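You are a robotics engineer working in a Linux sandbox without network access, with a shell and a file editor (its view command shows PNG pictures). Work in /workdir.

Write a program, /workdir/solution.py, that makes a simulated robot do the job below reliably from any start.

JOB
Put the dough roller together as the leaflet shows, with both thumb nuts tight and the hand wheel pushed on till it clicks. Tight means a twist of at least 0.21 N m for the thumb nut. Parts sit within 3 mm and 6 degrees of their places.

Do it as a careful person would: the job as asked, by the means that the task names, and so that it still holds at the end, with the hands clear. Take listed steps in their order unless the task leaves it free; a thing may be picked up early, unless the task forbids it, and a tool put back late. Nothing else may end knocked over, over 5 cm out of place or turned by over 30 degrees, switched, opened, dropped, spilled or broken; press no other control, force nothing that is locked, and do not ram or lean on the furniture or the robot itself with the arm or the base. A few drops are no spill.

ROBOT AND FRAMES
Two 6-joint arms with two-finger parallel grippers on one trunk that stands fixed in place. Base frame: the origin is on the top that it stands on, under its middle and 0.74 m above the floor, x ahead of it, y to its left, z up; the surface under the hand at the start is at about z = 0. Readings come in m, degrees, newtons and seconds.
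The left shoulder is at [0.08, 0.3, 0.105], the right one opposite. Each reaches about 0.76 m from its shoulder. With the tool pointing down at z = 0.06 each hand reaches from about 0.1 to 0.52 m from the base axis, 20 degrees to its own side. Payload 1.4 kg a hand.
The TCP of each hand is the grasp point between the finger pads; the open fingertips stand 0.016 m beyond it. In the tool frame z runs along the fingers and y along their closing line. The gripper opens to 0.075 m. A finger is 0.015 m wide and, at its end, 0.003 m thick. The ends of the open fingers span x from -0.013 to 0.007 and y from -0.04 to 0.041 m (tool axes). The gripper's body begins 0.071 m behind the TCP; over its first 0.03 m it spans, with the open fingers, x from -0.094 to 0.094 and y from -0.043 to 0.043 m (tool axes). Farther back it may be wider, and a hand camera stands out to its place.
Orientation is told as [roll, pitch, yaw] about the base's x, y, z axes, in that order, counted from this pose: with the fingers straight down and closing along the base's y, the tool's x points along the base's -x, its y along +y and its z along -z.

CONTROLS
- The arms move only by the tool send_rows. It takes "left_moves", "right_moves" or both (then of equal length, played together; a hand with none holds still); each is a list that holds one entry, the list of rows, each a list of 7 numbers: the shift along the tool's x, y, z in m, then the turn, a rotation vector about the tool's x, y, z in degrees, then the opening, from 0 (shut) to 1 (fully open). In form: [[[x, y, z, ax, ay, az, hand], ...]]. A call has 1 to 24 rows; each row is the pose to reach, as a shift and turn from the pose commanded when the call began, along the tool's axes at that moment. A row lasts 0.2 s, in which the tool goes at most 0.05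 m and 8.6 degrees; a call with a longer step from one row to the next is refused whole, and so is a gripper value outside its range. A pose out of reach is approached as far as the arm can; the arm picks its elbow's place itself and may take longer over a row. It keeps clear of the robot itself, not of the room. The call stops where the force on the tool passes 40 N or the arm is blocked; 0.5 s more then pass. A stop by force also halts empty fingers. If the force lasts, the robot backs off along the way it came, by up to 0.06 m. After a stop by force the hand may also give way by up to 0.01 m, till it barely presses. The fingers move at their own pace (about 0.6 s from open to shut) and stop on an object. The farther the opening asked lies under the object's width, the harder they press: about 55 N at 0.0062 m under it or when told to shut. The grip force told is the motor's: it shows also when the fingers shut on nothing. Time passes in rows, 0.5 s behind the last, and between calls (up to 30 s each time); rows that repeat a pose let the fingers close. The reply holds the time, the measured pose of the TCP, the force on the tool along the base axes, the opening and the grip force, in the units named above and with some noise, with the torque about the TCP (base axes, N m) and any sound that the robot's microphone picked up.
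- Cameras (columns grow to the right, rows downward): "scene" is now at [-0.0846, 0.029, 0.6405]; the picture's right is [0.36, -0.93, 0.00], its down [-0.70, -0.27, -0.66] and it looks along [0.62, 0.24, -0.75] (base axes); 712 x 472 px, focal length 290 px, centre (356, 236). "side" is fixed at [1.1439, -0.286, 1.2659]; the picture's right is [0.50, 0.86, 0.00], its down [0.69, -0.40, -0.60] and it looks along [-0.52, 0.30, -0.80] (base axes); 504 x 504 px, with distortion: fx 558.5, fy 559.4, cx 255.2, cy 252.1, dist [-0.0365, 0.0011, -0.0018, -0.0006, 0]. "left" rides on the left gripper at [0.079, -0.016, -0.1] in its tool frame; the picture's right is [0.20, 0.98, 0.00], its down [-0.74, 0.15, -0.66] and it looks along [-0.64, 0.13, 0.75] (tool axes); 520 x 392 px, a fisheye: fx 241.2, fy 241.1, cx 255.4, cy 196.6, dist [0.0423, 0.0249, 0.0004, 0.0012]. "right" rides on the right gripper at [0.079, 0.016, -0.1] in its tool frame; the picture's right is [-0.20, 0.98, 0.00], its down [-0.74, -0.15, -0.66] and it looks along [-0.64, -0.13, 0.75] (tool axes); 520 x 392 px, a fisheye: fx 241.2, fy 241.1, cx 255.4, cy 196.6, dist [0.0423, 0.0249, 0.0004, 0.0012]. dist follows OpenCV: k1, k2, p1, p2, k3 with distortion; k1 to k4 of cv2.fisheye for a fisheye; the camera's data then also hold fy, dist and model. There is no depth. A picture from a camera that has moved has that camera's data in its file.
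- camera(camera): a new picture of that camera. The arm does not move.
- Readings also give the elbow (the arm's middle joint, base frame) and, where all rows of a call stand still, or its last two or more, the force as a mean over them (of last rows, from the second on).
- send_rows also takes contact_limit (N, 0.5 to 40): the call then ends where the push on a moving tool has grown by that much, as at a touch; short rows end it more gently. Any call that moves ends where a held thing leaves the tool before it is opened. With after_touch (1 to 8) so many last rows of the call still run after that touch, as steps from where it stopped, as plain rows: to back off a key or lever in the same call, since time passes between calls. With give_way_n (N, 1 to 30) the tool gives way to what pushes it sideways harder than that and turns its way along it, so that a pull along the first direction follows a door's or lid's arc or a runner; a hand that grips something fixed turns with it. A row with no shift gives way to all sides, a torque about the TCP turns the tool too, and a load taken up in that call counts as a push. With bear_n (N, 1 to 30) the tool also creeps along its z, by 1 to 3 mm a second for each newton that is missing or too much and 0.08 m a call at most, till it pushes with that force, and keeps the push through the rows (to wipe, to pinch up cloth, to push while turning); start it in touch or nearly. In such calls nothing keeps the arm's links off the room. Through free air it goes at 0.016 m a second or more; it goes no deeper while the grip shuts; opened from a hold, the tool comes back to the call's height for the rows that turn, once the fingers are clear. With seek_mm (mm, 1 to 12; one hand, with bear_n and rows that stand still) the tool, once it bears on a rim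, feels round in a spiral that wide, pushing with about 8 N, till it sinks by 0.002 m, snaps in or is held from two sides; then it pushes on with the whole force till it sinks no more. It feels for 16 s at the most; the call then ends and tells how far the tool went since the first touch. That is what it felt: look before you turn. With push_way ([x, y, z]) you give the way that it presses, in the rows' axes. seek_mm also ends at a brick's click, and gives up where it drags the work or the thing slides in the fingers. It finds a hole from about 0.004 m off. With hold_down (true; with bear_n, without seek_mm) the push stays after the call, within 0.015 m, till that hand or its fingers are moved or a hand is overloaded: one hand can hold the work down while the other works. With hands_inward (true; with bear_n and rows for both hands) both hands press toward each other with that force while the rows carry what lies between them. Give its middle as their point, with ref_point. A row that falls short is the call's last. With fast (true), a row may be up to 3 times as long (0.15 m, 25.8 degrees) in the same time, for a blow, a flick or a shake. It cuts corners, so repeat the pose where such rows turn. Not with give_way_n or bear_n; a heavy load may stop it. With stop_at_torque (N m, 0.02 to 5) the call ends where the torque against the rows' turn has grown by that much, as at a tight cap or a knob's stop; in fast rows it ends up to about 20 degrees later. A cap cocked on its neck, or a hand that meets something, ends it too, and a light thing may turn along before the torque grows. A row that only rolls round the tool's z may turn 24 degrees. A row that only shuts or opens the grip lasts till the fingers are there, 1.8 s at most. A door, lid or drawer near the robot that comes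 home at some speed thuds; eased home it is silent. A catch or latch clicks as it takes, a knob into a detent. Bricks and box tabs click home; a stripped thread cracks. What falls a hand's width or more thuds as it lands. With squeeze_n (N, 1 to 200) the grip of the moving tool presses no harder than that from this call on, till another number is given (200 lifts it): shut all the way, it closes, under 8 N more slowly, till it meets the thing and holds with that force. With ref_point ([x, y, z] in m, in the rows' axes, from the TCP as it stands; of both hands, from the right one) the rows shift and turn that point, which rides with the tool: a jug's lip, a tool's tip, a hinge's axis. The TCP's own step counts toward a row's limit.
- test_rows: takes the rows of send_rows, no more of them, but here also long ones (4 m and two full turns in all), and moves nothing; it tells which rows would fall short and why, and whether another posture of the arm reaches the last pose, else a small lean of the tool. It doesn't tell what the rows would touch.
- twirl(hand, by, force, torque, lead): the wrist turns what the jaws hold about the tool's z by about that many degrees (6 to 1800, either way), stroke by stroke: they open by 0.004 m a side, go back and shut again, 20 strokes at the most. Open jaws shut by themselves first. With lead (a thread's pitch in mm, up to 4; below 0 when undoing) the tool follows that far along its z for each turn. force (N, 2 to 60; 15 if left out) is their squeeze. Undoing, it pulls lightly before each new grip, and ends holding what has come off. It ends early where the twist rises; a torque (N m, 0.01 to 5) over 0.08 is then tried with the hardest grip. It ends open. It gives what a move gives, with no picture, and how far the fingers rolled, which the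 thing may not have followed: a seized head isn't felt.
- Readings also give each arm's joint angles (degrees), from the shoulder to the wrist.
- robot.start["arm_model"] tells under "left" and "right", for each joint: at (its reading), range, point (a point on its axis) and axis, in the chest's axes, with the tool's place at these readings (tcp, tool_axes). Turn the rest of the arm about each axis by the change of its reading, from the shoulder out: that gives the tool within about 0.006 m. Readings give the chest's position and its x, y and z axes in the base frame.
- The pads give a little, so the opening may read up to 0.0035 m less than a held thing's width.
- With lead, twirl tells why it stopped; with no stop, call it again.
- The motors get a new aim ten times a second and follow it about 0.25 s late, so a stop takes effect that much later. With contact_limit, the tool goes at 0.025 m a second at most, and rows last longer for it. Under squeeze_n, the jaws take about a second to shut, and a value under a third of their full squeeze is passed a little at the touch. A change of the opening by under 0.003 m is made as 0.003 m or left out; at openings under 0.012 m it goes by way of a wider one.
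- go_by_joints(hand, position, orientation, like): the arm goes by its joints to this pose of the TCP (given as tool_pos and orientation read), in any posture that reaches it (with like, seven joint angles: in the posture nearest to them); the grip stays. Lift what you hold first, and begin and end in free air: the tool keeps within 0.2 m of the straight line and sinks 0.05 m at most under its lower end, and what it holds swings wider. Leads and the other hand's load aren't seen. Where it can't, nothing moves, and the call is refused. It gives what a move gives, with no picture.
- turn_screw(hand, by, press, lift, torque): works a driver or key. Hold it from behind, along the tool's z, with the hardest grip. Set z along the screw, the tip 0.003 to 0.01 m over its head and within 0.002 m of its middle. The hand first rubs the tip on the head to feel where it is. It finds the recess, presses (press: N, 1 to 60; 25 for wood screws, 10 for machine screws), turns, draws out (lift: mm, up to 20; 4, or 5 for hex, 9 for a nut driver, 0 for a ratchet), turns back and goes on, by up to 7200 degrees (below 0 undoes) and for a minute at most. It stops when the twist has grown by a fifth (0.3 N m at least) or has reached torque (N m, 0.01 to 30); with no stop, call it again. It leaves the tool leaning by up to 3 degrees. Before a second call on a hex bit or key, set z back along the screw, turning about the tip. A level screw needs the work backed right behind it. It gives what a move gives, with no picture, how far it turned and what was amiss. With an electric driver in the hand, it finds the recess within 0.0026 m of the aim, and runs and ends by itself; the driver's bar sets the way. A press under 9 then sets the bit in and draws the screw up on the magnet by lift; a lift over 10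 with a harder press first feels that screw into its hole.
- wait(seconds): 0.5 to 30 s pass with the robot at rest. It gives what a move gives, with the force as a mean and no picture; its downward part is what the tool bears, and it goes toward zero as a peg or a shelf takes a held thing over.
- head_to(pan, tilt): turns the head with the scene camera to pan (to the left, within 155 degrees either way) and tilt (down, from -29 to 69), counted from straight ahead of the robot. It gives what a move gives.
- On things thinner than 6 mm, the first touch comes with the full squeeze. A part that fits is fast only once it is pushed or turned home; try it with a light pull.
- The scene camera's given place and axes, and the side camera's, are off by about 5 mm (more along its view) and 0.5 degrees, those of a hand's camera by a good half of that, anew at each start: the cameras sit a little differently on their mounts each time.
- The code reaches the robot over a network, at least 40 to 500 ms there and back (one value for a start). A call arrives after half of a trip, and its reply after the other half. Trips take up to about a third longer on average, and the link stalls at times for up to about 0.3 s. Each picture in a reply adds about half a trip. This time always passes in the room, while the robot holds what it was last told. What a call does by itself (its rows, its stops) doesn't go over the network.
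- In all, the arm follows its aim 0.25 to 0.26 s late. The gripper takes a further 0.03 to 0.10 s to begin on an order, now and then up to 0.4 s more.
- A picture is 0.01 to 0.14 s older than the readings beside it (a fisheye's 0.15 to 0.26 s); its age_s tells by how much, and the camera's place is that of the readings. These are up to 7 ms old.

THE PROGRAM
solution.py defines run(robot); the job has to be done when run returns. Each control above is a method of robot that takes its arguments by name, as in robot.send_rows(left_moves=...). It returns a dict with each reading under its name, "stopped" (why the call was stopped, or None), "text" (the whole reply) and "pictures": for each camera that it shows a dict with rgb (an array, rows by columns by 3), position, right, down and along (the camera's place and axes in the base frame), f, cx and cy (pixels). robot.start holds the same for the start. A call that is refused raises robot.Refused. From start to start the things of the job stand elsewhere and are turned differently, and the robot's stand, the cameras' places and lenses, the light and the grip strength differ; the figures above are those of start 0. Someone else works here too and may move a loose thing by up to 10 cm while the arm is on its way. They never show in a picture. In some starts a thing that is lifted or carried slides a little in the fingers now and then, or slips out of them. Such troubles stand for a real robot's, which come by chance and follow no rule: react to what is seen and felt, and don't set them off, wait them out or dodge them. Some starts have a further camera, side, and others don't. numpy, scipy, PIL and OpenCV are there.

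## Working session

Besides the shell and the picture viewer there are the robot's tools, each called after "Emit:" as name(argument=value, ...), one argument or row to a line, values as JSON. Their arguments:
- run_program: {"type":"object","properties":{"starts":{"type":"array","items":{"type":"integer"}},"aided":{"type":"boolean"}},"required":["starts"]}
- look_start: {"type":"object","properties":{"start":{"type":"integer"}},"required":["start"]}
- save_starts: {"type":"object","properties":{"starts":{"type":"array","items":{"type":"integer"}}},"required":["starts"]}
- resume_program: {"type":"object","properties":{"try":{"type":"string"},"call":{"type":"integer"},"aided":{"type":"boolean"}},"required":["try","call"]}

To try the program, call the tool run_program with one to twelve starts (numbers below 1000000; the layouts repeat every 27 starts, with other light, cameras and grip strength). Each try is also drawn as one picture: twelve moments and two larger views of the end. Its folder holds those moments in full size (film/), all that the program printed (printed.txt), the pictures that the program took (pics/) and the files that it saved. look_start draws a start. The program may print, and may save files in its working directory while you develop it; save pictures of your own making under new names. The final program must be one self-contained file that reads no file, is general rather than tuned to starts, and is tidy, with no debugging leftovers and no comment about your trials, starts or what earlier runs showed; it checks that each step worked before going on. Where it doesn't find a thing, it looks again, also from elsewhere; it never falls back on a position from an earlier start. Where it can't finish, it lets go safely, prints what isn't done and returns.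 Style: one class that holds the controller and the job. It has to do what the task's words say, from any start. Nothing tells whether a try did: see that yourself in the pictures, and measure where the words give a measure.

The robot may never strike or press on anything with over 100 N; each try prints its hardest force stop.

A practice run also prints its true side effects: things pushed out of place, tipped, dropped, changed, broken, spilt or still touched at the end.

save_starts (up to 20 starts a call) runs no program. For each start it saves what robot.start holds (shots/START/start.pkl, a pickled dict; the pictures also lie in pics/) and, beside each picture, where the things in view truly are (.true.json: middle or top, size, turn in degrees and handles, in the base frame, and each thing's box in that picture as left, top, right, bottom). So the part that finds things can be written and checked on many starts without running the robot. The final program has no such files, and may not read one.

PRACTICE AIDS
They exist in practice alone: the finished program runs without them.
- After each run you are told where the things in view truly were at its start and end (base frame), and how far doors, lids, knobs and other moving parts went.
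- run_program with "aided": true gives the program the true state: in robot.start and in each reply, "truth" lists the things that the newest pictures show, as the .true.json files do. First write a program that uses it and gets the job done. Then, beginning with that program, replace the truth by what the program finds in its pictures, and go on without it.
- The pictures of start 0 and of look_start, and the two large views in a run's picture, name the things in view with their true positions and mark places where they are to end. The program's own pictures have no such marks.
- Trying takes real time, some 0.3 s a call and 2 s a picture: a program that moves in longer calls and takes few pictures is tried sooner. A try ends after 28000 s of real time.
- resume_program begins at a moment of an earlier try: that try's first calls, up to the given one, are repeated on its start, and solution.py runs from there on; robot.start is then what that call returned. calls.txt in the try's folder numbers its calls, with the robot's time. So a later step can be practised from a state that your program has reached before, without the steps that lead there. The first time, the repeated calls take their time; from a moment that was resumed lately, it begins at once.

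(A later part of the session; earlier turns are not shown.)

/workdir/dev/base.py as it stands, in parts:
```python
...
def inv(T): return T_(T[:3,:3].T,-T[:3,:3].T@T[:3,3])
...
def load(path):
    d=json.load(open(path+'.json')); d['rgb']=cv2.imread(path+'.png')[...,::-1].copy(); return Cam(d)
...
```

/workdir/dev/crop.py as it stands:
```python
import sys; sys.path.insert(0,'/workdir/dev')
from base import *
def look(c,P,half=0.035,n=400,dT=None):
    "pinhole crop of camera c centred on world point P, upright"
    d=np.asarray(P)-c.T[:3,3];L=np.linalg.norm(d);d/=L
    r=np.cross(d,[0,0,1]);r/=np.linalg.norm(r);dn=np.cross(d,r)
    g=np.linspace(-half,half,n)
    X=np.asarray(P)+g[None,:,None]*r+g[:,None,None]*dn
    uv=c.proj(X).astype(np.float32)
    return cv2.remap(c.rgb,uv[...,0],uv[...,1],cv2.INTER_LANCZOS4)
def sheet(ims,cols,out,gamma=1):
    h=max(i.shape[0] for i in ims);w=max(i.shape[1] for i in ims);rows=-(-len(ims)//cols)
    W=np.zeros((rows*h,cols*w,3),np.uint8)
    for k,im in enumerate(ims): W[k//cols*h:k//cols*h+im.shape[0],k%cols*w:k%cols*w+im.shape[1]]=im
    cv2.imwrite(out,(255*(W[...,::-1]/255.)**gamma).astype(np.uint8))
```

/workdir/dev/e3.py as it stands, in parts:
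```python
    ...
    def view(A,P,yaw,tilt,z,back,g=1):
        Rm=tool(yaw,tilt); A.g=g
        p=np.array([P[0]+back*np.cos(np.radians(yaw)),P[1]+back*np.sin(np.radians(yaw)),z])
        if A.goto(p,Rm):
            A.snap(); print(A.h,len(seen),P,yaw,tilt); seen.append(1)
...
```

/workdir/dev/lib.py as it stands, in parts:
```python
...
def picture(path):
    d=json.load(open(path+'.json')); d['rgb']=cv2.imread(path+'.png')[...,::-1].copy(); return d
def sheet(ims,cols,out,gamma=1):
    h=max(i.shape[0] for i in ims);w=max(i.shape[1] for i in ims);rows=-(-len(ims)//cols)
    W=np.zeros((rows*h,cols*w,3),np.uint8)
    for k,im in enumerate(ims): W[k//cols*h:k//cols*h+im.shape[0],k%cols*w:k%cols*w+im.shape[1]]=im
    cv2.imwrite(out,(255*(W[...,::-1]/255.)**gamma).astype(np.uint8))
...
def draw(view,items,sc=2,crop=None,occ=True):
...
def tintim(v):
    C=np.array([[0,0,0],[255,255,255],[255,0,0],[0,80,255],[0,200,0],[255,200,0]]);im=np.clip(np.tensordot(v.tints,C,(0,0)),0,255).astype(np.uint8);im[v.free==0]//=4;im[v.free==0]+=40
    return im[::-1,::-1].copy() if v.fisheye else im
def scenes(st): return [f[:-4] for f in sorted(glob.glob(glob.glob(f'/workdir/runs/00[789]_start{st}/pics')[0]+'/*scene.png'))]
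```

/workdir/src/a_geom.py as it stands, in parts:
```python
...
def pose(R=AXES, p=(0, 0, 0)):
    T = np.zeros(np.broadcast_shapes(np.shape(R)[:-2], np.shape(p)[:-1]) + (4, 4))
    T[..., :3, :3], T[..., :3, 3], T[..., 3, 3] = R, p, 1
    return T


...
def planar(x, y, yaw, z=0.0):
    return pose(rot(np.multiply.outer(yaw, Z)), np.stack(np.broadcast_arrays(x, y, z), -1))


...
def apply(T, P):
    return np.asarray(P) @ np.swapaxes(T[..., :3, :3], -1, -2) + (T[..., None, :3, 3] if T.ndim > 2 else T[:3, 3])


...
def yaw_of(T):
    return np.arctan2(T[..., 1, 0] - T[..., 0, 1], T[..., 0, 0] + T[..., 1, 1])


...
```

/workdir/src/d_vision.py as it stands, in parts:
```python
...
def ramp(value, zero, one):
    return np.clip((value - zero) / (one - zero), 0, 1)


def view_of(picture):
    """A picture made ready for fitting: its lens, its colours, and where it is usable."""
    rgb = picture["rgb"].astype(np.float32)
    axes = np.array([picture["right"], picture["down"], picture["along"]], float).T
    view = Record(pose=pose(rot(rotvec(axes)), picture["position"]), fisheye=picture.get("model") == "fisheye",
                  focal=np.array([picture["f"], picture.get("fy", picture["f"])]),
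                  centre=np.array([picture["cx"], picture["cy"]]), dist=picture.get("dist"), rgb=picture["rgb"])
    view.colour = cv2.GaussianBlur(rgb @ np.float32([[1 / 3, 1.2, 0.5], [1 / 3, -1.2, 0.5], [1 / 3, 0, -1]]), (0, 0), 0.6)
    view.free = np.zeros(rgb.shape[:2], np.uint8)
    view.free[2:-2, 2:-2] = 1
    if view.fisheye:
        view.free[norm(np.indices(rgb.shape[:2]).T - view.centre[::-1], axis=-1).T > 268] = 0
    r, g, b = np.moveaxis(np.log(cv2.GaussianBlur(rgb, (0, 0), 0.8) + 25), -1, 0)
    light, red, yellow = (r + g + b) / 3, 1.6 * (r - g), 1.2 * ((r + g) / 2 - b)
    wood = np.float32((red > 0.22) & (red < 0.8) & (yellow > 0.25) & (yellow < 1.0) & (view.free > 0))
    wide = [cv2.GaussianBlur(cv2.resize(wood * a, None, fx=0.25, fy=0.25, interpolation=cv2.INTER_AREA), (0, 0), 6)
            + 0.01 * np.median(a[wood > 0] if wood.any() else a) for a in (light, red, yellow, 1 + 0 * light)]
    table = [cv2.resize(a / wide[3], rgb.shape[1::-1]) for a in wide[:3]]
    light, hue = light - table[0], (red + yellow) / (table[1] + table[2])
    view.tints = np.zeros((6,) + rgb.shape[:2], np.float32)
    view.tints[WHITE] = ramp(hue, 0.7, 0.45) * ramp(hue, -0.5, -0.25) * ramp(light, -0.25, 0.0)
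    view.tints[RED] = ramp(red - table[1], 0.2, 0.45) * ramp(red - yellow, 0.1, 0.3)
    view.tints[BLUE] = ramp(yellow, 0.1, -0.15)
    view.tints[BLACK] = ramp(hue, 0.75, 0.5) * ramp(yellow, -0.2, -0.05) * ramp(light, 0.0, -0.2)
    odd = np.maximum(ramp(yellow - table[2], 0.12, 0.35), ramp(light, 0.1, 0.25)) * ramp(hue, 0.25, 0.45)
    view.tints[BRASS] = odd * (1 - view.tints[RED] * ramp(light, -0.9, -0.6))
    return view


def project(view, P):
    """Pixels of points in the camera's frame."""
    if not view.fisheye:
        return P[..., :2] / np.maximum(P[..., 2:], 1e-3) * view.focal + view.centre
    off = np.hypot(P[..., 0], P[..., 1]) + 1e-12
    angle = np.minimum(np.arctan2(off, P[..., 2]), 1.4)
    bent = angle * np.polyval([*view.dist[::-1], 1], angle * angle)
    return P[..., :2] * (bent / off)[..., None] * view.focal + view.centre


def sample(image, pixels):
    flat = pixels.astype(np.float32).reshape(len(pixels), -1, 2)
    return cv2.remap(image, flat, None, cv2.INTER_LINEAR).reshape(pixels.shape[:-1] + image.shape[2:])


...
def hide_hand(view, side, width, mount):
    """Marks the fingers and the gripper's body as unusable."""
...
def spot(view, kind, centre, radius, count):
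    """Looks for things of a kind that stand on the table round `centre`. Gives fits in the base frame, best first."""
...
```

View /workdir/start0/pics/000_scene.png

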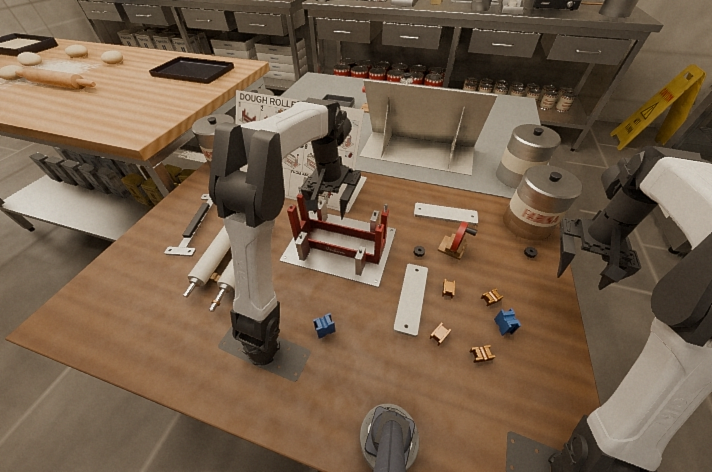

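```bash
cd /workdir; cat dev/arm0.py dev/e4.py; cat tmp/t13.py; cat dev/mont.py
```

```text
def tool(yaw,tilt=0,roll=0):
    "yaw: heading of tilt direction; tilt: outward lean; roll: about tool z"
    return rv([0,0,np.radians(yaw)])@rv([0,-np.radians(tilt),0])@R0@rv([0,0,np.radians(roll)])
class Arm:
    def __init__(s,robot,h):
        s.r=robot;s.h=h;st=robot.start
        s.K=Kin(st['arm_model'][h],np.array(st['chest position'])); s.last=st; s.g=1
        s.C=s.meas(); s.q=s.qm(); s.synced=False
    def meas(s): return T_(rmat(s.last[s.h+'_orientation']),s.last[s.h+'_tool_pos'])
    def qm(s): return np.radians(np.array(s.last[s.h+'_joint angles'])[[0,1,3,4,5,6]])
    def sync(s):
        s.last=s.r.go_by_joints(hand=s.h,position=[float(v) for v in s.C[:3,3]],orientation=[float(v) for v in rpy(s.C[:3,:3])])
    def play(s,Ts,**kw):
        for i in range(0,len(Ts),24):
            rows=[]
            for G in Ts[i:i+24]:
                D=inv(s.C)@G; rows.append([float(v) for v in D[:3,3]]+[float(v) for v in np.degrees(logR(D[:3,:3]))]+[s.g])
            s.last=s.r.send_rows(**{s.h+'_moves':[rows]},**kw); s.C=G
            if s.last['stopped'] or 'reach' in s.last['text']: print('!!',s.last['stopped'],[l for l in s.last['text'].split('\n') if 'reach' in l])
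        s.q=s.K.ik(s.C,s.q)[0]
    def line(s,G,step=0.03,**kw):
        D=logR(G[:3,:3]@s.C[:3,:3].T);d=G[:3,3]-s.C[:3,3]
        n=int(max(np.linalg.norm(d)/step,np.degrees(np.linalg.norm(D))/7))+1
        s.play([T_(rv(D*k/n)@s.C[:3,:3],s.C[:3,3]+d*k/n) for k in range(1,n+1)],**kw)
    def joints(s,q):
        n=int(np.degrees(np.abs(q-s.q)).max()/4)+1
        while True:
            Ts=[s.K.fk(s.q+(q-s.q)*k/n) for k in range(n+1)]
            if all(np.linalg.norm(a[:3,3]-b[:3,3])<.04 and np.linalg.norm(logR(a[:3,:3].T@b[:3,:3]))<.135 for a,b in zip(Ts,Ts[1:])): break
            n+=2
        s.play(Ts[1:]); s.q=q
    def goto(s,p,R):
        q,e=s.K.ik(T_(R,p),s.q)
        if e>1e-3: print('unreach',p,e); return False
        s.joints(q); return True
    def rise(s,z=0.24):
        p=s.C[:3,3].copy(); p[2]=z
        yaw=rpy(s.C[:3,:3])[2]
        for t in range(0,60,5):
            if s.K.ik(T_(tool(yaw,t),p),s.q)[1]<1e-4: break
        s.line(T_(tool(yaw,t+3),p))
    def snap(s):
        s.last=s.r.wait(seconds=0.5)
        return s.r.camera(camera=s.h)['pictures'][s.h]
def run(robot):
    L=Arm(robot,'left');R=Arm(robot,'right')
    L.rise();L.sync();R.rise();R.sync()
    R.goto([.25,-.16,.2],tool(70,75));L.goto([.30,.03,.16],tool(-50,10))
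    for roll,g in ((0,1),(-60,1),(-110,1),(50,1),(100,1),(50,0),(-40,0)):
        L.g=g;L.goto([.30,.03,.16],tool(-50,10,roll));L.snap();R.snap();print(roll,g,L.last['left_tool_pos'],L.last['left_orientation'],L.last['left_width'])
    robot.head_to(pan=0,tilt=55);robot.camera(camera='scene')
    R.goto([.25,-.3,.2],tool(0,20))
    L.goto([.25,.1,.12],tool(-40,0))
    for g in (0,.25,.5,.75,1):
        L.g=g;L.play([L.C]*4);L.snap();print(g,L.last['left_width'])
    L.goto([.33,.08,.17],tool(-30,20));q0=L.q.copy()
    rng=np.random.default_rng(0);log=[]
    for back,n in ((3,2),(3,4),(5,4),(2.5,1)):
        for sg in (1,-1):
            E=[]
            for k in range(5):
                q=q0+np.radians(rng.uniform(-.5,.5,6));s=sg*np.array([1,1,1,1,1,1.]);b=np.radians(back)*s*np.array([.7,1,1,1,1,1])
                qs=[(L.q+q-b)/2,q-b,q-b]+[q-b*(1-(i+1)/n) for i in range(n)]
                L.play([L.K.fk(x) for x in qs]);L.q=q
                e1=np.degrees(L.K.ik(L.meas(),q)[0]-q)
                L.last=robot.wait(seconds=.5);e=np.degrees(L.K.ik(L.meas(),q)[0]-q);E.append(np.r_[e,np.abs(e-e1).max()])
            E=np.array(E);print(back,n,sg,'mean',E.mean(0).round(2),'sd',E.std(0).round(3))
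    print(L.last['text'])
import sys; sys.path.insert(0,'dev')
from mframe import *
from crop import sheet
D='runs/011_start0/pics/'
M=np.array([[0.20282,-0.73845,-0.64308,0.07905],[0.97922,0.15315,0.13296,-0.0174],[0.0003,-0.65669,0.75416,-0.1001],[0,0,0,1.]])
c=load(D+'073_left')
def on(p,ax,val,s):
    u=np.array([519-((p[0]+.5)/3-.5+90),391-((p[1]+.5)/3-.5)]);d=M[:3,:3]@c.rayc(u);o=M[:3,3]-[0,s*.0375,0]
    return (o+d*(val/1e3-o[ax])/d[ax])*1e3
A=[on(p,0,10,1) for p in ((66,236),(103,360),(272,570),(326,650))]+[on(p,1,-3,1) for p in ((350,612),(362,450),(380,285))]
B=[on(p,0,10,-1) for p in ((1066,390),(1043,440),(805,640),(737,718))]+[on(p,0,x[0],-1) for p,x in zip(((730,675),(762,470),(797,240)),A[4:])]
V=np.array([A,B]);print(V.round(1))
SEG=[(0,1),(1,2),(2,3),(4,5),(5,6)]
def pts(V,w,side):
    P=[];t=[]
    for f,s in ((0,1),(1,-1)):
        for a,b in SEG:
            n={0:5,1:20,2:10,4:14,5:10}[a];k=np.linspace(.1,.9,n)[:,None]
            P.append((V[f,a]*(1-k)+V[f,b]*k)/1e3+[0,s*w/2,0]);t.append(np.tile(unit(V[f,b]-V[f,a]),(n,1)))
    return np.vstack(P)*[1,side,1],np.vstack(t)*[1,side,1]
def mount(side):
    S=np.diag([1,side,1,1.]);return S@M@np.diag([side,1,1,1.])
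def edges(v,T,V,w,side):
    P,t=pts(V,w,side);Xc=ap(T,P);uv=v.cam.pix(Xc);n=unit(v.cam.pix(Xc+1e-4*t@T[:3,:3].T)-uv)[:,::-1]*[1,-1]
    return dict(X=P,uv=uv,n=n,Xc=Xc)
groups=[]
for s in range(40):
    d=pickle.load(open(f'shots/{s}/start.pkl','rb'))
    for h,side in (('left',1),('right',-1)):
        vs=[(View(Cam(d['pictures'][h])),d[h+'_width'])]
        if s==0 and side==1: vs+=[(View(load(D+n+'_left')),w) for n,w in (('063',.0191),('066',.037),('070',.0559))]*3
        groups.append([vs,side,np.zeros(6)])
G=np.stack(np.meshgrid(*[np.arange(-12,12.1,1.5)/1e3]*3),-1).reshape(-1,3)
for g in groups:
    v,w=g[0][0];T=inv(mount(g[1]));e=edges(v,T,V,w,g[1]);lum=cv2.GaussianBlur(v.feat[...,0],(0,0),1.2)
    P,_=pts(V,w,g[1]);mid=np.vstack([np.tile(e['uv'][k:k+59].mean(0),(59,1)) for k in (0,59)]);n=e['n']*np.sign(((e['uv']-mid)*e['n']).sum(1))[:,None]
    uv=v.cam.pix(ap(T,P[None]+G[:,None]));sc=np.clip(v.at(lum,uv+2*n)-v.at(lum,uv-2*n),-.3,.3).mean(1)
    g[2][:3]=G[sc.argmax()]
mean=np.mean([g[2][:3]*[1,g[1],1] for g in groups],0);print('mean',mean*1e3);V+=mean*1e3
for g in groups: g[2][:3]-=mean*[1,g[1],1]
V0=V.copy()
for reach in (4,3,3,2,2,1.5,1.5):
    m=V.size;N=m+6*len(groups);H=np.zeros((N,N));b=np.zeros(N);rs=[]
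    H[:m,:m]=np.eye(m)/4;b[:m]=(V0-V).ravel()/4
    for j,(vs,side,d) in enumerate(groups):
        ix=np.r_[:m,m+6*j:m+6*j+6];T=inv(mount(side))@step6(d)
        for v,w in vs:
            e=edges(v,T,V,w,side);off,wt=v.match(e,reach);gq=jac(v.cam,e['Xc'],e['n'])@T[:3,:3]
            Jp=np.stack([((pts(V+.01*E.reshape(V.shape),w,side)[0]-e['X'])*gq).sum(1)/.01 for E in np.eye(m)],1)
            J=np.hstack([Jp,gq,np.cross(e['X'],gq)]);ww=wt/(1+(off/max(.5,reach*.4))**2)**2*4
            H[np.ix_(ix,ix)]+=(J.T*ww)@J;b[ix]+=J.T@(ww*off);rs.append(np.abs(off[wt>.5]))
        pr=1/np.array([.003]*3+[.005]*3)**2;k=m+6*j+np.arange(6);H[k,k]+=pr;b[k]-=pr*d
    x=np.linalg.solve(H,b);V+=x[:m].reshape(V.shape)
    for j,g in enumerate(groups): g[2]+=x[m+6*j:][:6]
    print(reach,np.median(np.concatenate(rs)).round(3),sorted(round(np.median(r),2) for r in rs)[-5:])
Dd=np.array([g[2] for g in groups]);print(V.round(2).tolist());print('mean',Dd.mean(0)*[1e3,1e3,1e3,57,57,57],'sd',Dd.std(0)*[1e3,1e3,1e3,57,57,57],np.abs(Dd).max(0)*1e3);print(Dd[:2]*1e3)
pickle.dump((V,Dd),open('tmp/fing.pkl','wb'))
ims=[]
for vs,side,d in (groups[0],groups[7],groups[20],groups[33]):
    v,w=vs[0];im=cv2.resize(v.cam.rgb,None,fx=3,fy=3,interpolation=cv2.INTER_CUBIC)
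    for u in (edges(v,inv(mount(side))@step6(d),V,w,side)['uv']+.5)*3-.5: cv2.circle(im,(int(u[0]),int(u[1])),1,(0,255,0),-1)
    ims.append(im[::-1,::-1][100:780,150:1450])
sheet(ims,2,'tmp/b.png',.7)
import sys,cv2,numpy as np
# usage: mont.py out cols scale rot files...
out,cols,sc,rot=sys.argv[1],int(sys.argv[2]),float(sys.argv[3]),int(sys.argv[4]); ims=[]
for f in sys.argv[5:]:
    im=cv2.imread(f)
    if rot and ('left' in f or 'right' in f): im=im[::-1,::-1]
    im=cv2.resize(im,None,fx=sc,fy=sc,interpolation=cv2.INTER_CUBIC if sc>=1 else cv2.INTER_AREA)
    cv2.putText(im,f.split('/')[-1][:-4],(2,14),0,0.5,(0,255,255),1); ims.append(im)
h=max(i.shape[0] for i in ims);w=max(i.shape[1] for i in ims);rows=-(-len(ims)//cols)
W=np.zeros((rows*h,cols*w,3),np.uint8)
for k,im in enumerate(ims): W[k//cols*h:k//cols*h+im.shape[0],k%cols*w:k%cols*w+im.shape[1]]=im
cv2.imwrite(out,W)
```

```bash
cd /workdir; cat > tmp/u1.py <<'E'
exec(open('dev/lib.py').read())
F=pickle.load(open('tmp/frames.pkl','rb'));print(type(F),F[0] if not isinstance(F,dict) else list(F.items())[0])
for st in range(0,27):
    p=picture(scenes(st)[0]);v=view_of(p);T=F[st]
    r,g,b=np.moveaxis(np.log(cv2.GaussianBlur(p['rgb'].astype(np.float32),(0,0),.8)+8),-1,0)
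    C=np.dstack([(r+g+b)/3,r-g,(r+g)/2-b])
    P=np.array([[-.097,y,.004] for y in np.linspace(-.13,.13,30)])
    if np.shape(T)!=(4,4): T=planar(*T[:3])
    w=np.median(sample(C,project(v,apply(inv(v.pose)@T,P))[:,None])[:,0],0)
    out=[]
    for (x0,x1,y0,y1) in ((.15,.3,-.1,.2),(.3,.6,-.3,-.1),(-.05,.15,-.2,-.1),(.1,.3,.6,.8)):
        G=np.stack(np.meshgrid(np.linspace(x0,x1,20),np.linspace(y0,y1,20),[0]),-1).reshape(-1,3)
        out.append(np.median(sample(C,project(v,apply(inv(v.pose),G))[:,None])[:,0],0)-w)
    print(st,w.round(2),*[o.round(2) for o in out])
E
python3 tmp/u1.py
```

```text
<class 'dict'> (0, array([[ 0.9978, -0.0655, -0.006 ,  0.4001],
       [ 0.0655,  0.9979,  0.0006,  0.2646],
       [ 0.0059, -0.001 ,  1.    , -0.0005],
       [ 0.    ,  0.    ,  0.    ,  1.    ]]))
0 [5.23 0.05 0.09] [-0.52  0.23  0.36] [-0.68  0.29  0.5 ] [-0.63  0.24  0.39] [-0.41  0.21  0.31]
1 [5.37 0.02 0.03] [-0.62  0.27  0.41] [-0.8   0.33  0.54] [-0.67  0.29  0.46] [-0.58  0.28  0.44]
2 [5.38 0.01 0.02] [-0.65  0.26  0.4 ] [-0.84  0.34  0.57] [-0.72  0.3   0.48] [-0.61  0.26  0.42]
3 [5.24 0.03 0.05] [-0.61  0.26  0.4 ] [-0.77  0.32  0.54] [-0.67  0.29  0.46] [-0.47  0.24  0.38]
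4 [5.23 0.04 0.07] [-0.6   0.25  0.4 ] [-0.8   0.33  0.57] [-0.69  0.29  0.47] [-0.49  0.24  0.39]
5 [5.45 0.06 0.07] [-0.58  0.27  0.39] [-0.81  0.36  0.57] [-0.71  0.32  0.51] [-0.46  0.22  0.31]
6 [5.21 0.07 0.14] [-0.72  0.29  0.48] [-0.79  0.33  0.58] [-0.79  0.32  0.55] [-0.42  0.2   0.31]
7 [5.3  0.08 0.08] [-0.58  0.25  0.35] [-0.73  0.29  0.46] [-0.63  0.26  0.39] [-0.6   0.26  0.38]
8 [5.2  0.   0.01] [-0.68  0.29  0.43] [-0.79  0.33  0.53] [-0.79  0.32  0.52] [-0.4   0.21  0.3 ]
9 [5.3  0.02 0.05] [-0.65  0.26  0.39] [-0.81  0.32  0.52] [-0.74  0.29  0.45] [-0.59  0.26  0.4 ]
10 [5.36 0.04 0.07] [-0.55  0.25  0.38] [-0.68  0.31  0.49] [-0.63  0.28  0.44] [-0.49  0.22  0.32]
11 [ 5.49 -0.04 -0.03] [-0.65  0.29  0.45] [-0.8   0.35  0.6 ] [-0.72  0.32  0.53] [-0.38  0.19  0.26]
12 [5.23 0.06 0.09] [-0.53  0.27  0.44] [-0.68  0.33  0.57] [-0.64  0.31  0.53] [-0.25  0.16  0.22]
13 [5.34 0.06 0.08] [-0.59  0.27  0.4 ] [-0.71  0.3   0.48] [-0.68  0.29  0.46] [-0.59  0.26  0.39]
14 [5.33 0.03 0.04] [-0.57  0.26  0.38] [-0.74  0.34  0.54] [-0.63  0.3   0.46] [-0.52  0.25  0.36]
15 [5.35 0.03 0.05] [-0.51  0.23  0.36] [-0.66  0.3   0.49] [-0.57  0.26  0.41] [-0.45  0.23  0.35]
16 [5.31 0.05 0.08] [-0.64  0.27  0.45] [-0.78  0.33  0.59] [-0.79  0.31  0.53] [-0.38  0.2   0.31]
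17 [5.41 0.08 0.1 ] [-0.54  0.24  0.36] [-0.64  0.29  0.47] [-0.61  0.27  0.43] [-0.51  0.21  0.32]
18 [5.27 0.06 0.09] [-0.67  0.28  0.42] [-0.84  0.34  0.55] [-0.74  0.31  0.48] [-0.68  0.26  0.39]
19 [5.34 0.01 0.01] [-0.56  0.23  0.35] [-0.67  0.3   0.48] [-0.67  0.26  0.41] [-0.65  0.14  0.24]
20 [5.37 0.02 0.03] [-0.59  0.26  0.41] [-0.67  0.3   0.49] [-0.66  0.29  0.47] [-0.61  0.25  0.39]
21 [5.38 0.03 0.04] [-0.57  0.26  0.39] [-0.7   0.32  0.51] [-0.66  0.29  0.45] [-0.48  0.21  0.31]
22 [5.41 0.07 0.08] [-0.61  0.27  0.41] [-0.73  0.31  0.5 ] [-0.68  0.29  0.46] [-0.53  0.25  0.38]
23 [5.24 0.05 0.07] [-0.6   0.26  0.41] [-0.77  0.31  0.54] [-0.68  0.28  0.46] [-0.56  0.25  0.4 ]
24 [5.33 0.06 0.08] [-0.64  0.26  0.4 ] [-0.86  0.32  0.56] [-0.73  0.29  0.47] [-0.6   0.27  0.44]
25 [5.43 0.03 0.04] [-0.57  0.25  0.35] [-0.68  0.32  0.5 ] [-0.64  0.29  0.42] [-0.52  0.24  0.34]
26 [5.37 0.04 0.06] [-0.63  0.25  0.37] [-0.79  0.33  0.55] [-0.72  0.29  0.45] [-0.62  0.27  0.42]
```

```bash
cd /workdir; python3 - <<'E'
s=open('src/d_vision.py').read()
a=s.index("    r, g, b = np.moveaxis(np.log(cv2.GaussianBlur(rgb, (0, 0), 0.8) + 25)")
b=s.index("def project")
s=s[:a]+'''    view.tints = tints_of(rgb, view.free > 0)
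    return view


def tints_of(rgb, usable):
    """For each tint, how much each pixel looks like it rather than like the wooden table."""
    r, g, b = np.moveaxis(np.log(cv2.GaussianBlur(rgb, (0, 0), 0.8) + 25), -1, 0)
    light, red, yellow = (r + g + b) / 3, 1.6 * (r - g), 1.2 * ((r + g) / 2 - b)
    grey = usable & (np.abs(red) < 0.22) & (np.abs(yellow) < 0.25) & (light > 4.0)
    if grey.sum() > 500:
        red, yellow = red - np.percentile(red[grey], 35), yellow - np.percentile(yellow[grey], 35)
    wood = np.float32(usable & (red > 0.15) & (red < 0.75) & (yellow > 0.17) & (yellow < 1.6 * red) & (yellow > 0.8 * red))
    wide = [cv2.GaussianBlur(cv2.resize(wood * a, None, fx=0.25, fy=0.25, interpolation=cv2.INTER_AREA), (0, 0), 5)
            + 0.01 * np.median(a[wood > 0] if wood.any() else a) for a in (light, red, yellow, 1 + 0 * light)]
    table = [cv2.resize(a / wide[3], rgb.shape[1::-1]) for a in wide[:3]]
    light, hue = light - table[0], (red + yellow) / np.maximum(table[1] + table[2], 0.3)
    tints = np.zeros((6,) + rgb.shape[:2], np.float32)
    tints[WHITE] = ramp(hue, 0.65, 0.35) * ramp(hue, -0.5, -0.25) * ramp(light, -0.2, 0.1)
    tints[RED] = ramp(red - table[1], 0.1, 0.35) * ramp(red - yellow, 0.05, 0.2)
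    tints[BLUE] = ramp(yellow, 0.0, -0.2)
    tints[BLACK] = ramp(hue, 0.7, 0.4) * ramp(yellow, -0.25, -0.1) * ramp(light, 0.15, -0.15)
    shine = ramp(light, 0.08, 0.22) * ramp(hue + light, 0.7, 1.0)
    tints[BRASS] = np.maximum(ramp(yellow - table[2], 0.12, 0.3), shine) * ramp(hue, 0.25, 0.45) * ramp(red - yellow, 0.3, 0.15)
    return tints


'''+s[b:]
s=s.replace("> 268]","> 285]")
open('src/d_vision.py','w').write(s)
E
cat > tmp/u2.py <<'E'
exec(open('dev/lib.py').read())
ims=[]
for st in (5,11):
    v=view_of(picture(scenes(st)[1]));ims+=[v.rgb[60:452,100:620],tintim(v)[60:452,100:620]]
for n,side,w in (('143_right',-1,.075),('153_right',-1,.075),('119_left',1,.075),('094_left',1,0)):
    v=view_of(picture('runs/010_start0/pics/'+n));hide_hand(v,side,w,np.diag([1,side,1,1])@MOUNT@np.diag([side,1,1,1]));ims+=[v.rgb[::-1,::-1],tintim(v)]
sheet(ims,4,'tmp/a.png',.8)
E
ls runs/010_start0/pics/*.png | xargs -n1 basename | tr '\n' ' '; python3 tmp/u2.py
```

```text
000_left.png 000_right.png 000_scene.png 000_side.png 008_left.png 012_left.png 016_left.png 019_left.png 023_left.png 026_left.png 030_left.png 034_left.png 038_left.png 041_left.png 046_left.png 050_left.png 054_left.png 057_left.png 061_left.png 064_left.png 068_left.png 072_left.png 076_left.png 079_left.png 083_left.png 086_left.png 090_left.png 094_left.png 097_left.png 101_left.png 105_left.png 108_left.png 112_left.png 115_left.png 119_left.png 122_left.png 126_left.png 129_left.png 133_left.png 136_right.png 140_right.png 143_right.png 147_right.png 150_right.png 154_right.png 157_right.png 161_right.png 164_right.png 168_right.png Traceback (most recent call last):
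  File "/workdir/tmp/u2.py", line 6, in <module>
    v=view_of(picture('runs/010_start0/pics/'+n));hide_hand(v,side,w,np.diag([1,side,1,1])@MOUNT@np.diag([side,1,1,1]));ims+=[v.rgb[::-1,::-1],tintim(v)]
              ~~~~~~~^^^^^^^^^^^^^^^^^^^^^^^^^^^
  File "<string>", line 5, in picture
FileNotFoundError: [Errno 2] No such file or directory: 'runs/010_start0/pics/153_right.json'
```

```bash
cd /workdir; sed -i 's/153_right/154_right/' tmp/u2.py; python3 tmp/u2.py
```

```text
(no output)
```

View /workdir/tmp/a.png

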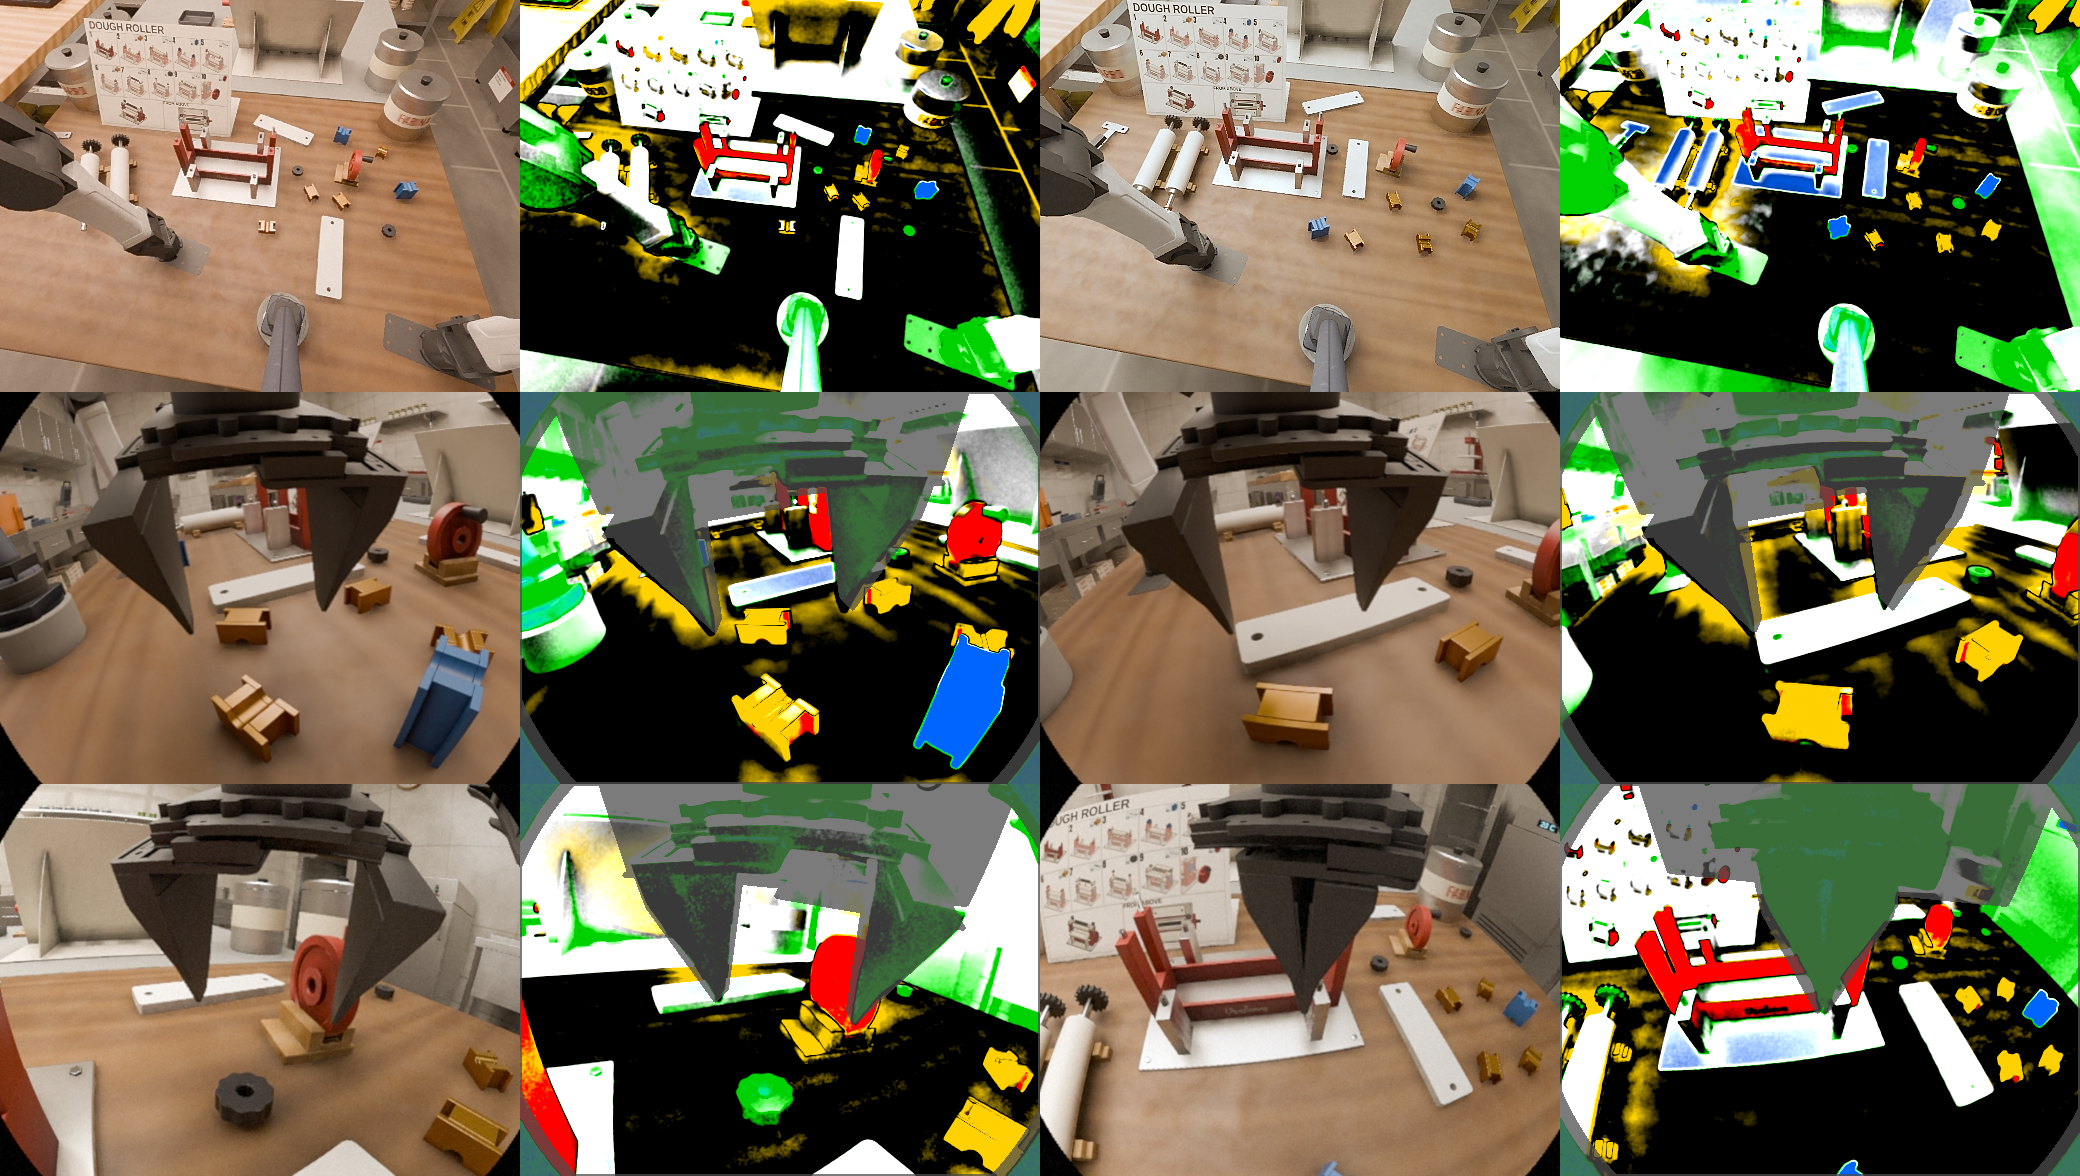

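```bash
cd /workdir; python3 - <<'E'
s=open('src/d_vision.py').read()
s=s.replace("np.percentile(red[grey], 35), yellow - np.percentile(yellow[grey], 35)","np.percentile(red[grey], 20), yellow - np.percentile(yellow[grey], 15)")
s=s.replace("ramp(hue, 0.65, 0.35) * ramp(hue, -0.5, -0.25) * ramp(light, -0.2, 0.1)","ramp(hue, 0.65, 0.35) * ramp(yellow, -0.25, -0.15) * ramp(light, -0.2, 0.1)")
s=s.replace("ramp(yellow, 0.0, -0.2)","ramp(yellow, -0.05, -0.2)")
open('src/d_vision.py','w').write(s)
E
cat > tmp/u3.py <<'E'
exec(open('dev/lib.py').read())
ims=[]
for st in map(int,sys.argv[1:]):
    items=[]
    for f in scenes(st)[:1]:
        v=view_of(picture(f))
        for kind,c,r,n in (('frame',(.4,.16),.2,1),('leaflet',(.55,.35),.25,1),('drive roller',(.3,.5),.3,2),('bridge',(.3,.6),.35,1),('plate',(.35,-.05),.45,2),('wheel',(.4,-.1),.4,1),('block',(.3,-.1),.45,2),('bearing',(.3,-.1),.45,4),('nut',(.3,-.1),.45,2)):
            t=time.time();R=spot(v,kind,np.array(c),r,n+2)
            print(st,kind,'%.1fs'%(time.time()-t),' | '.join('%.3f %.3f %.0f q%.2f c%.2f'%(*f.pose[:2,3],np.degrees(yaw_of(f.pose)),f.quality,f.colour) for f in R))
            items+=[(SHAPES[kind],inv(v.pose)@f.pose) for f in R[:n]]
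        ims.append(draw(v,items,2,occ=False)[100:850,100:1400])
sheet(ims,1,'tmp/a.png')
E
python3 tmp/u3.py 0 3
```

```text
0 frame 1.5s 0.400 0.264 4 q0.85 c0.83 | 0.394 0.332 -176 q0.39 c0.40 | 0.327 0.260 4 q0.28 c0.28
0 leaflet 0.5s 0.773 0.187 -176 q0.58 c0.55 | 0.300 0.191 3 q0.37 c0.33 | 0.704 0.391 -135 q0.38 c0.31
0 drive roller 0.6s 0.250 0.553 -81 q0.54 c0.55 | 0.303 0.209 -176 q0.41 c0.44 | 0.300 0.277 4 q0.39 c0.43 | 0.348 0.362 -83 q0.32 c0.33
0 bridge 0.5s 0.324 0.707 -74 q0.81 c0.63 | 0.591 0.321 -85 q0.57 c0.57 | 0.651 0.326 -86 q0.51 c0.41
0 plate 0.4s 0.302 0.032 -85 q0.96 c0.99 | 0.633 0.004 9 q0.89 c0.98 | 0.630 0.031 9 q0.62 c0.71 | 0.321 0.300 4 q0.35 c0.69
0 wheel 0.3s 0.504 -0.044 -9 q0.90 c0.79 | 0.464 0.159 16 q0.59 c0.69 | 0.415 0.150 -177 q0.54 c0.58
0 block 0.2s 0.152 0.196 -45 q0.99 c0.80 | 0.306 -0.184 28 q0.82 c0.89 | 0.297 -0.178 70 q0.50 c0.52 | 0.327 -0.187 -100 q0.36 c0.31
0 bearing 0.5s 0.231 -0.050 -24 q0.97 c0.80 | 0.357 -0.049 5 q0.85 c0.73 | 0.219 -0.141 -60 q0.90 c0.68 | 0.370 -0.152 -46 q0.88 c0.65 | 0.715 -0.240 64 q0.50 c0.56 | 0.506 -0.021 -8 q0.46 c0.56
0 nut 0.1s 0.565 -0.246 -3 q0.96 c1.00 | 0.453 0.047 -3 q0.98 c0.92 | 0.576 -0.337 -3 q0.44 c0.81 | 0.141 -0.330 -3 q0.34 c0.60
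3 frame 0.7s 0.409 0.207 6 q0.88 c0.84 | 0.412 0.156 6 q0.43 c0.45 | 0.400 0.276 -175 q0.42 c0.39
3 leaflet 0.4s 0.779 0.117 -174 q0.56 c0.41 | 0.310 0.157 -174 q0.29 c0.36 | 0.496 0.169 14 q0.32 c0.26
3 drive roller 0.5s 0.348 0.404 91 q0.63 c0.58 | 0.422 0.405 -87 q0.42 c0.52 | 0.306 0.219 6 q0.38 c0.51 | 0.197 0.433 127 q0.22 c0.36
3 bridge 0.5s 0.333 0.698 -59 q0.75 c0.55 | 0.044 0.266 -0 q0.39 c0.38 | 0.358 0.596 -5 q0.37 c0.30
3 plate 0.4s 0.402 -0.032 -83 q0.97 c0.98 | 0.447 -0.307 -88 q0.91 c0.95 | 0.336 0.155 6 q0.37 c0.81 | 0.330 0.224 6 q0.36 c0.72
3 wheel 0.3s 0.479 0.099 -173 q0.85 c0.73 | 0.419 0.092 8 q0.82 c0.70 | 0.497 -0.126 19 q0.67 c0.71
3 block 0.2s 0.186 0.042 -96 q0.97 c0.77 | 0.641 0.073 -62 q0.80 c0.78 | 0.640 0.072 -63 q0.79 c0.73
3 bearing 0.4s 0.248 -0.108 22 q0.86 c0.77 | 0.371 -0.130 -24 q0.97 c0.62 | 0.196 0.110 80 q0.89 c0.69 | 0.543 -0.214 -4 q0.86 c0.71 | 0.737 -0.294 74 q0.62 c0.52 | 0.540 -0.359 -113 q0.32 c0.57
3 nut 0.1s 0.262 -0.203 -3 q0.92 c0.99 | 0.246 0.028 -3 q1.00 c0.60 | 0.577 -0.339 -3 q0.38 c0.80 | -0.054 -0.202 -3 q0.20 c0.52
```

View /workdir/tmp/a.png

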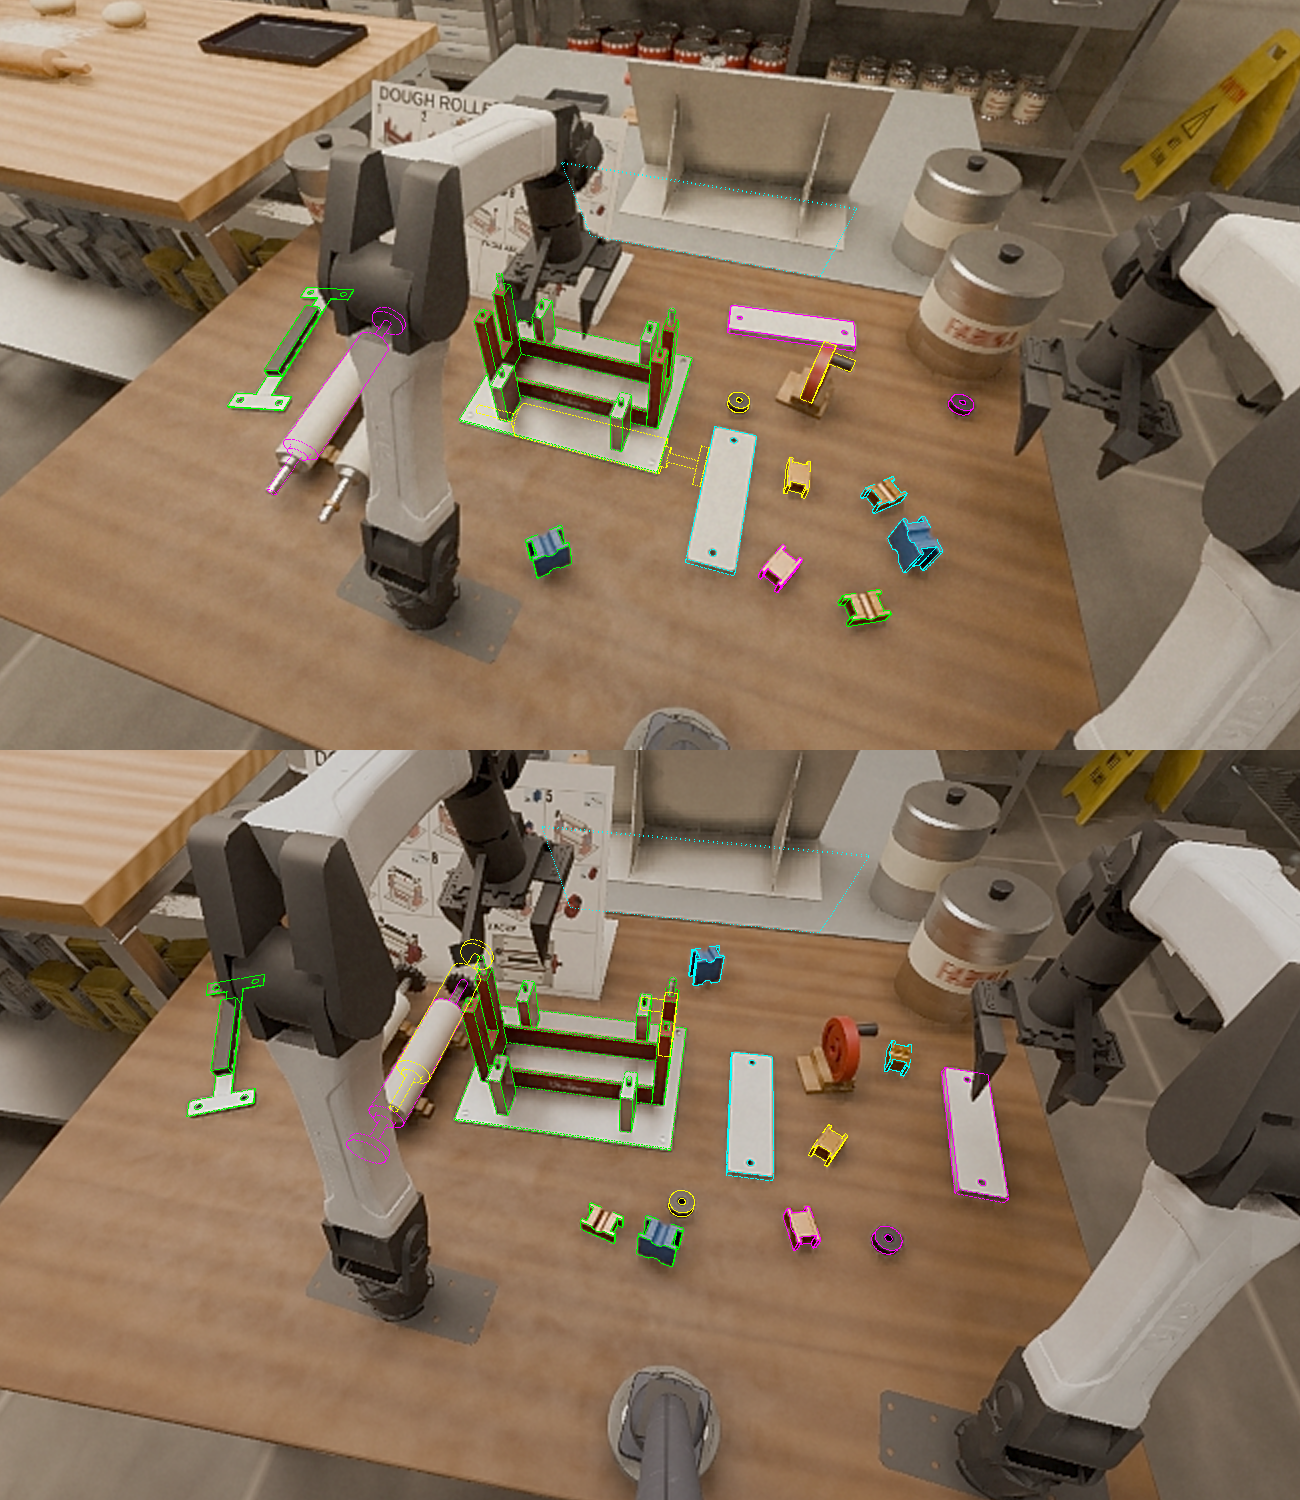

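```bash
cd /workdir
cat > tmp/u4.py <<'E'
exec(open('dev/lib.py').read())
F=pickle.load(open('tmp/frames.pkl','rb'))
ims=[]
for st in (0,3,7,19):
    v=view_of(picture(scenes(st)[-3]));ims.append(cv2.resize(v.rgb[40:300,100:500],None,fx=2.5,fy=2.5,interpolation=cv2.INTER_CUBIC))
sheet(ims,2,'tmp/a.png',.8)
print(scenes(0),scenes(7));print(open('runs/010_start0/pics/094_left.json').read())
E
python3 tmp/u4.py; python3 - <<'E'
import pickle
d=pickle.load(open('/workdir/shots/0/start.pkl','rb'))
print({k:v for k,v in d.items() if k not in('pictures','text')})
E
```

```text
['/workdir/runs/007_start0/pics/000_scene', '/workdir/runs/007_start0/pics/012_scene', '/workdir/runs/007_start0/pics/014_scene', '/workdir/runs/007_start0/pics/016_scene'] ['/workdir/runs/007_start7/pics/000_scene', '/workdir/runs/007_start7/pics/011_scene', '/workdir/runs/007_start7/pics/013_scene', '/workdir/runs/007_start7/pics/015_scene']
{"position": [0.167, 0.2284, 0.2672], "right": [0.1466, 0.9891, -0.0161], "down": [0.7409, -0.0989, 0.6643], "along": [0.6555, -0.1093, -0.7473], "f": 241.2, "cx": 255.4, "cy": 196.6, "fy": 241.1, "dist": [0.0423, 0.0249, 0.0004, 0.0012], "model": "fisheye", "age_s": 0.189}
{'stopped': None, 'clock': 0.0, 'left_tool_pos': [0.3962, 0.2917, 0.1186], 'left_orientation': [-1.2, 0.6, 0.2], 'left_ft_force': [-0.5, 0.0, -0.4], 'left_torque': [-0.02, 0.01, 0.01], 'left_width': 0.075, 'left_grip_force': 0.1, 'left_joint angles': [0.7, 24.8, 0.0, 75.9, 79.9, 88.7, 0.9], 'left_elbow': [0.191, 0.2981, 0.345], 'right_tool_pos': [0.399, -0.2936, 0.1215], 'right_orientation': [0.9, 0.7, -0.5], 'right_ft_force': [0.6, 0.6, -0.7], 'right_torque': [-0.01, -0.01, 0.01], 'right_width': 0.075, 'right_grip_force': 0.0, 'right_joint angles': [0.5, 25.6, 0.0, 74.0, 81.0, 89.1, 1.0], 'right_elbow':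 [0.1939, -0.2989, 0.3431], 'chest position': [0.0001, -0.0, 0.1051], 'chest axes': [[1.0, 0.0, 0.0], [0.0, 1.0, 0.0], [0.0, 0.0, 1.0]], 'head pan, tilt': [21.0, 48.5], 'arm_model': {'left': {'at': [0.71, 24.78, 0.0, 75.89, 79.92, 88.75, 0.89], 'range': [[-148.0, 173.0], [-88.0, 118.0], [0.0, 0.0], [2.0, 175.0], [-88.0, 88.0], [2.0, 178.0], [-118.0, 118.0]], 'point': [[0.06, 0.3, -0.0409], [0.08, 0.2997, 0.0], [0.08, 0.2997, 0.0], [0.1906, 0.2984, 0.2397], [0.4425, 0.2953, 0.2533], [0.4812, 0.2948, 0.1789], [0.4414, 0.2945, 0.1441]], 'axis': [[0.0, 0.0, -1.0], [0.0123, 0.9999, 0.0], [0.0, 0.0, 0.0], [0.0123, 0.9999, 0.0], [0.0123, 0.9999, 0.0], [0.9999, -0.0123, -0.0103], [0.0106, 0.0217, 0.9997]], 'slides': [False, False, False, False, False, False, False], 'tcp': [0.396, 0.2916, 0.0136], 'tool_axes': [[-0.9999, -0.0033, 0.0106], [-0.0035, 0.9998, -0.0217], [-0.0106, -0.0217, -0.9997]]}, 'right': {'at': [0.51, 25.64, 0.0, 73.97, 81.02, 89.09, 0.97], 'range': [[-148.0, 173.0], [-88.0, 118.0], [0.0, 0.0], [2.0, 175.0], [-88.0, 88.0], [2.0, 178.0], [-118.0, 118.0]], 'point': [[0.06, -0.3, -0.0409], [0.08, -0.2998, 0.0], [0.08, -0.2998, 0.0], [0.1942, -0.2988, 0.238], [0.4458, -0.2965, 0.2563], [0.4845, -0.2962, 0.1818], [0.4446, -0.296, 0.147]], 'axis': [[0.0, 0.0, 1.0], [-0.0089, 1.0, 0.0], [0.0, 0.0, 0.0], [-0.0089, 1.0, 0.0], [-0.0089, 1.0, 0.0], [-0.9999, -0.0089, 0.0111], [-0.0113, 0.0158, -0.9998]], 'slides': [False, False, False, False, False, False, False], 'tcp': [0.3991, -0.2936, 0.0165], 'tool_axes': [[-0.9999, 0.008, 0.0114], [0.0081, 0.9998, 0.0157], [-0.0113, 0.0158, -0.9998]]}}}
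```

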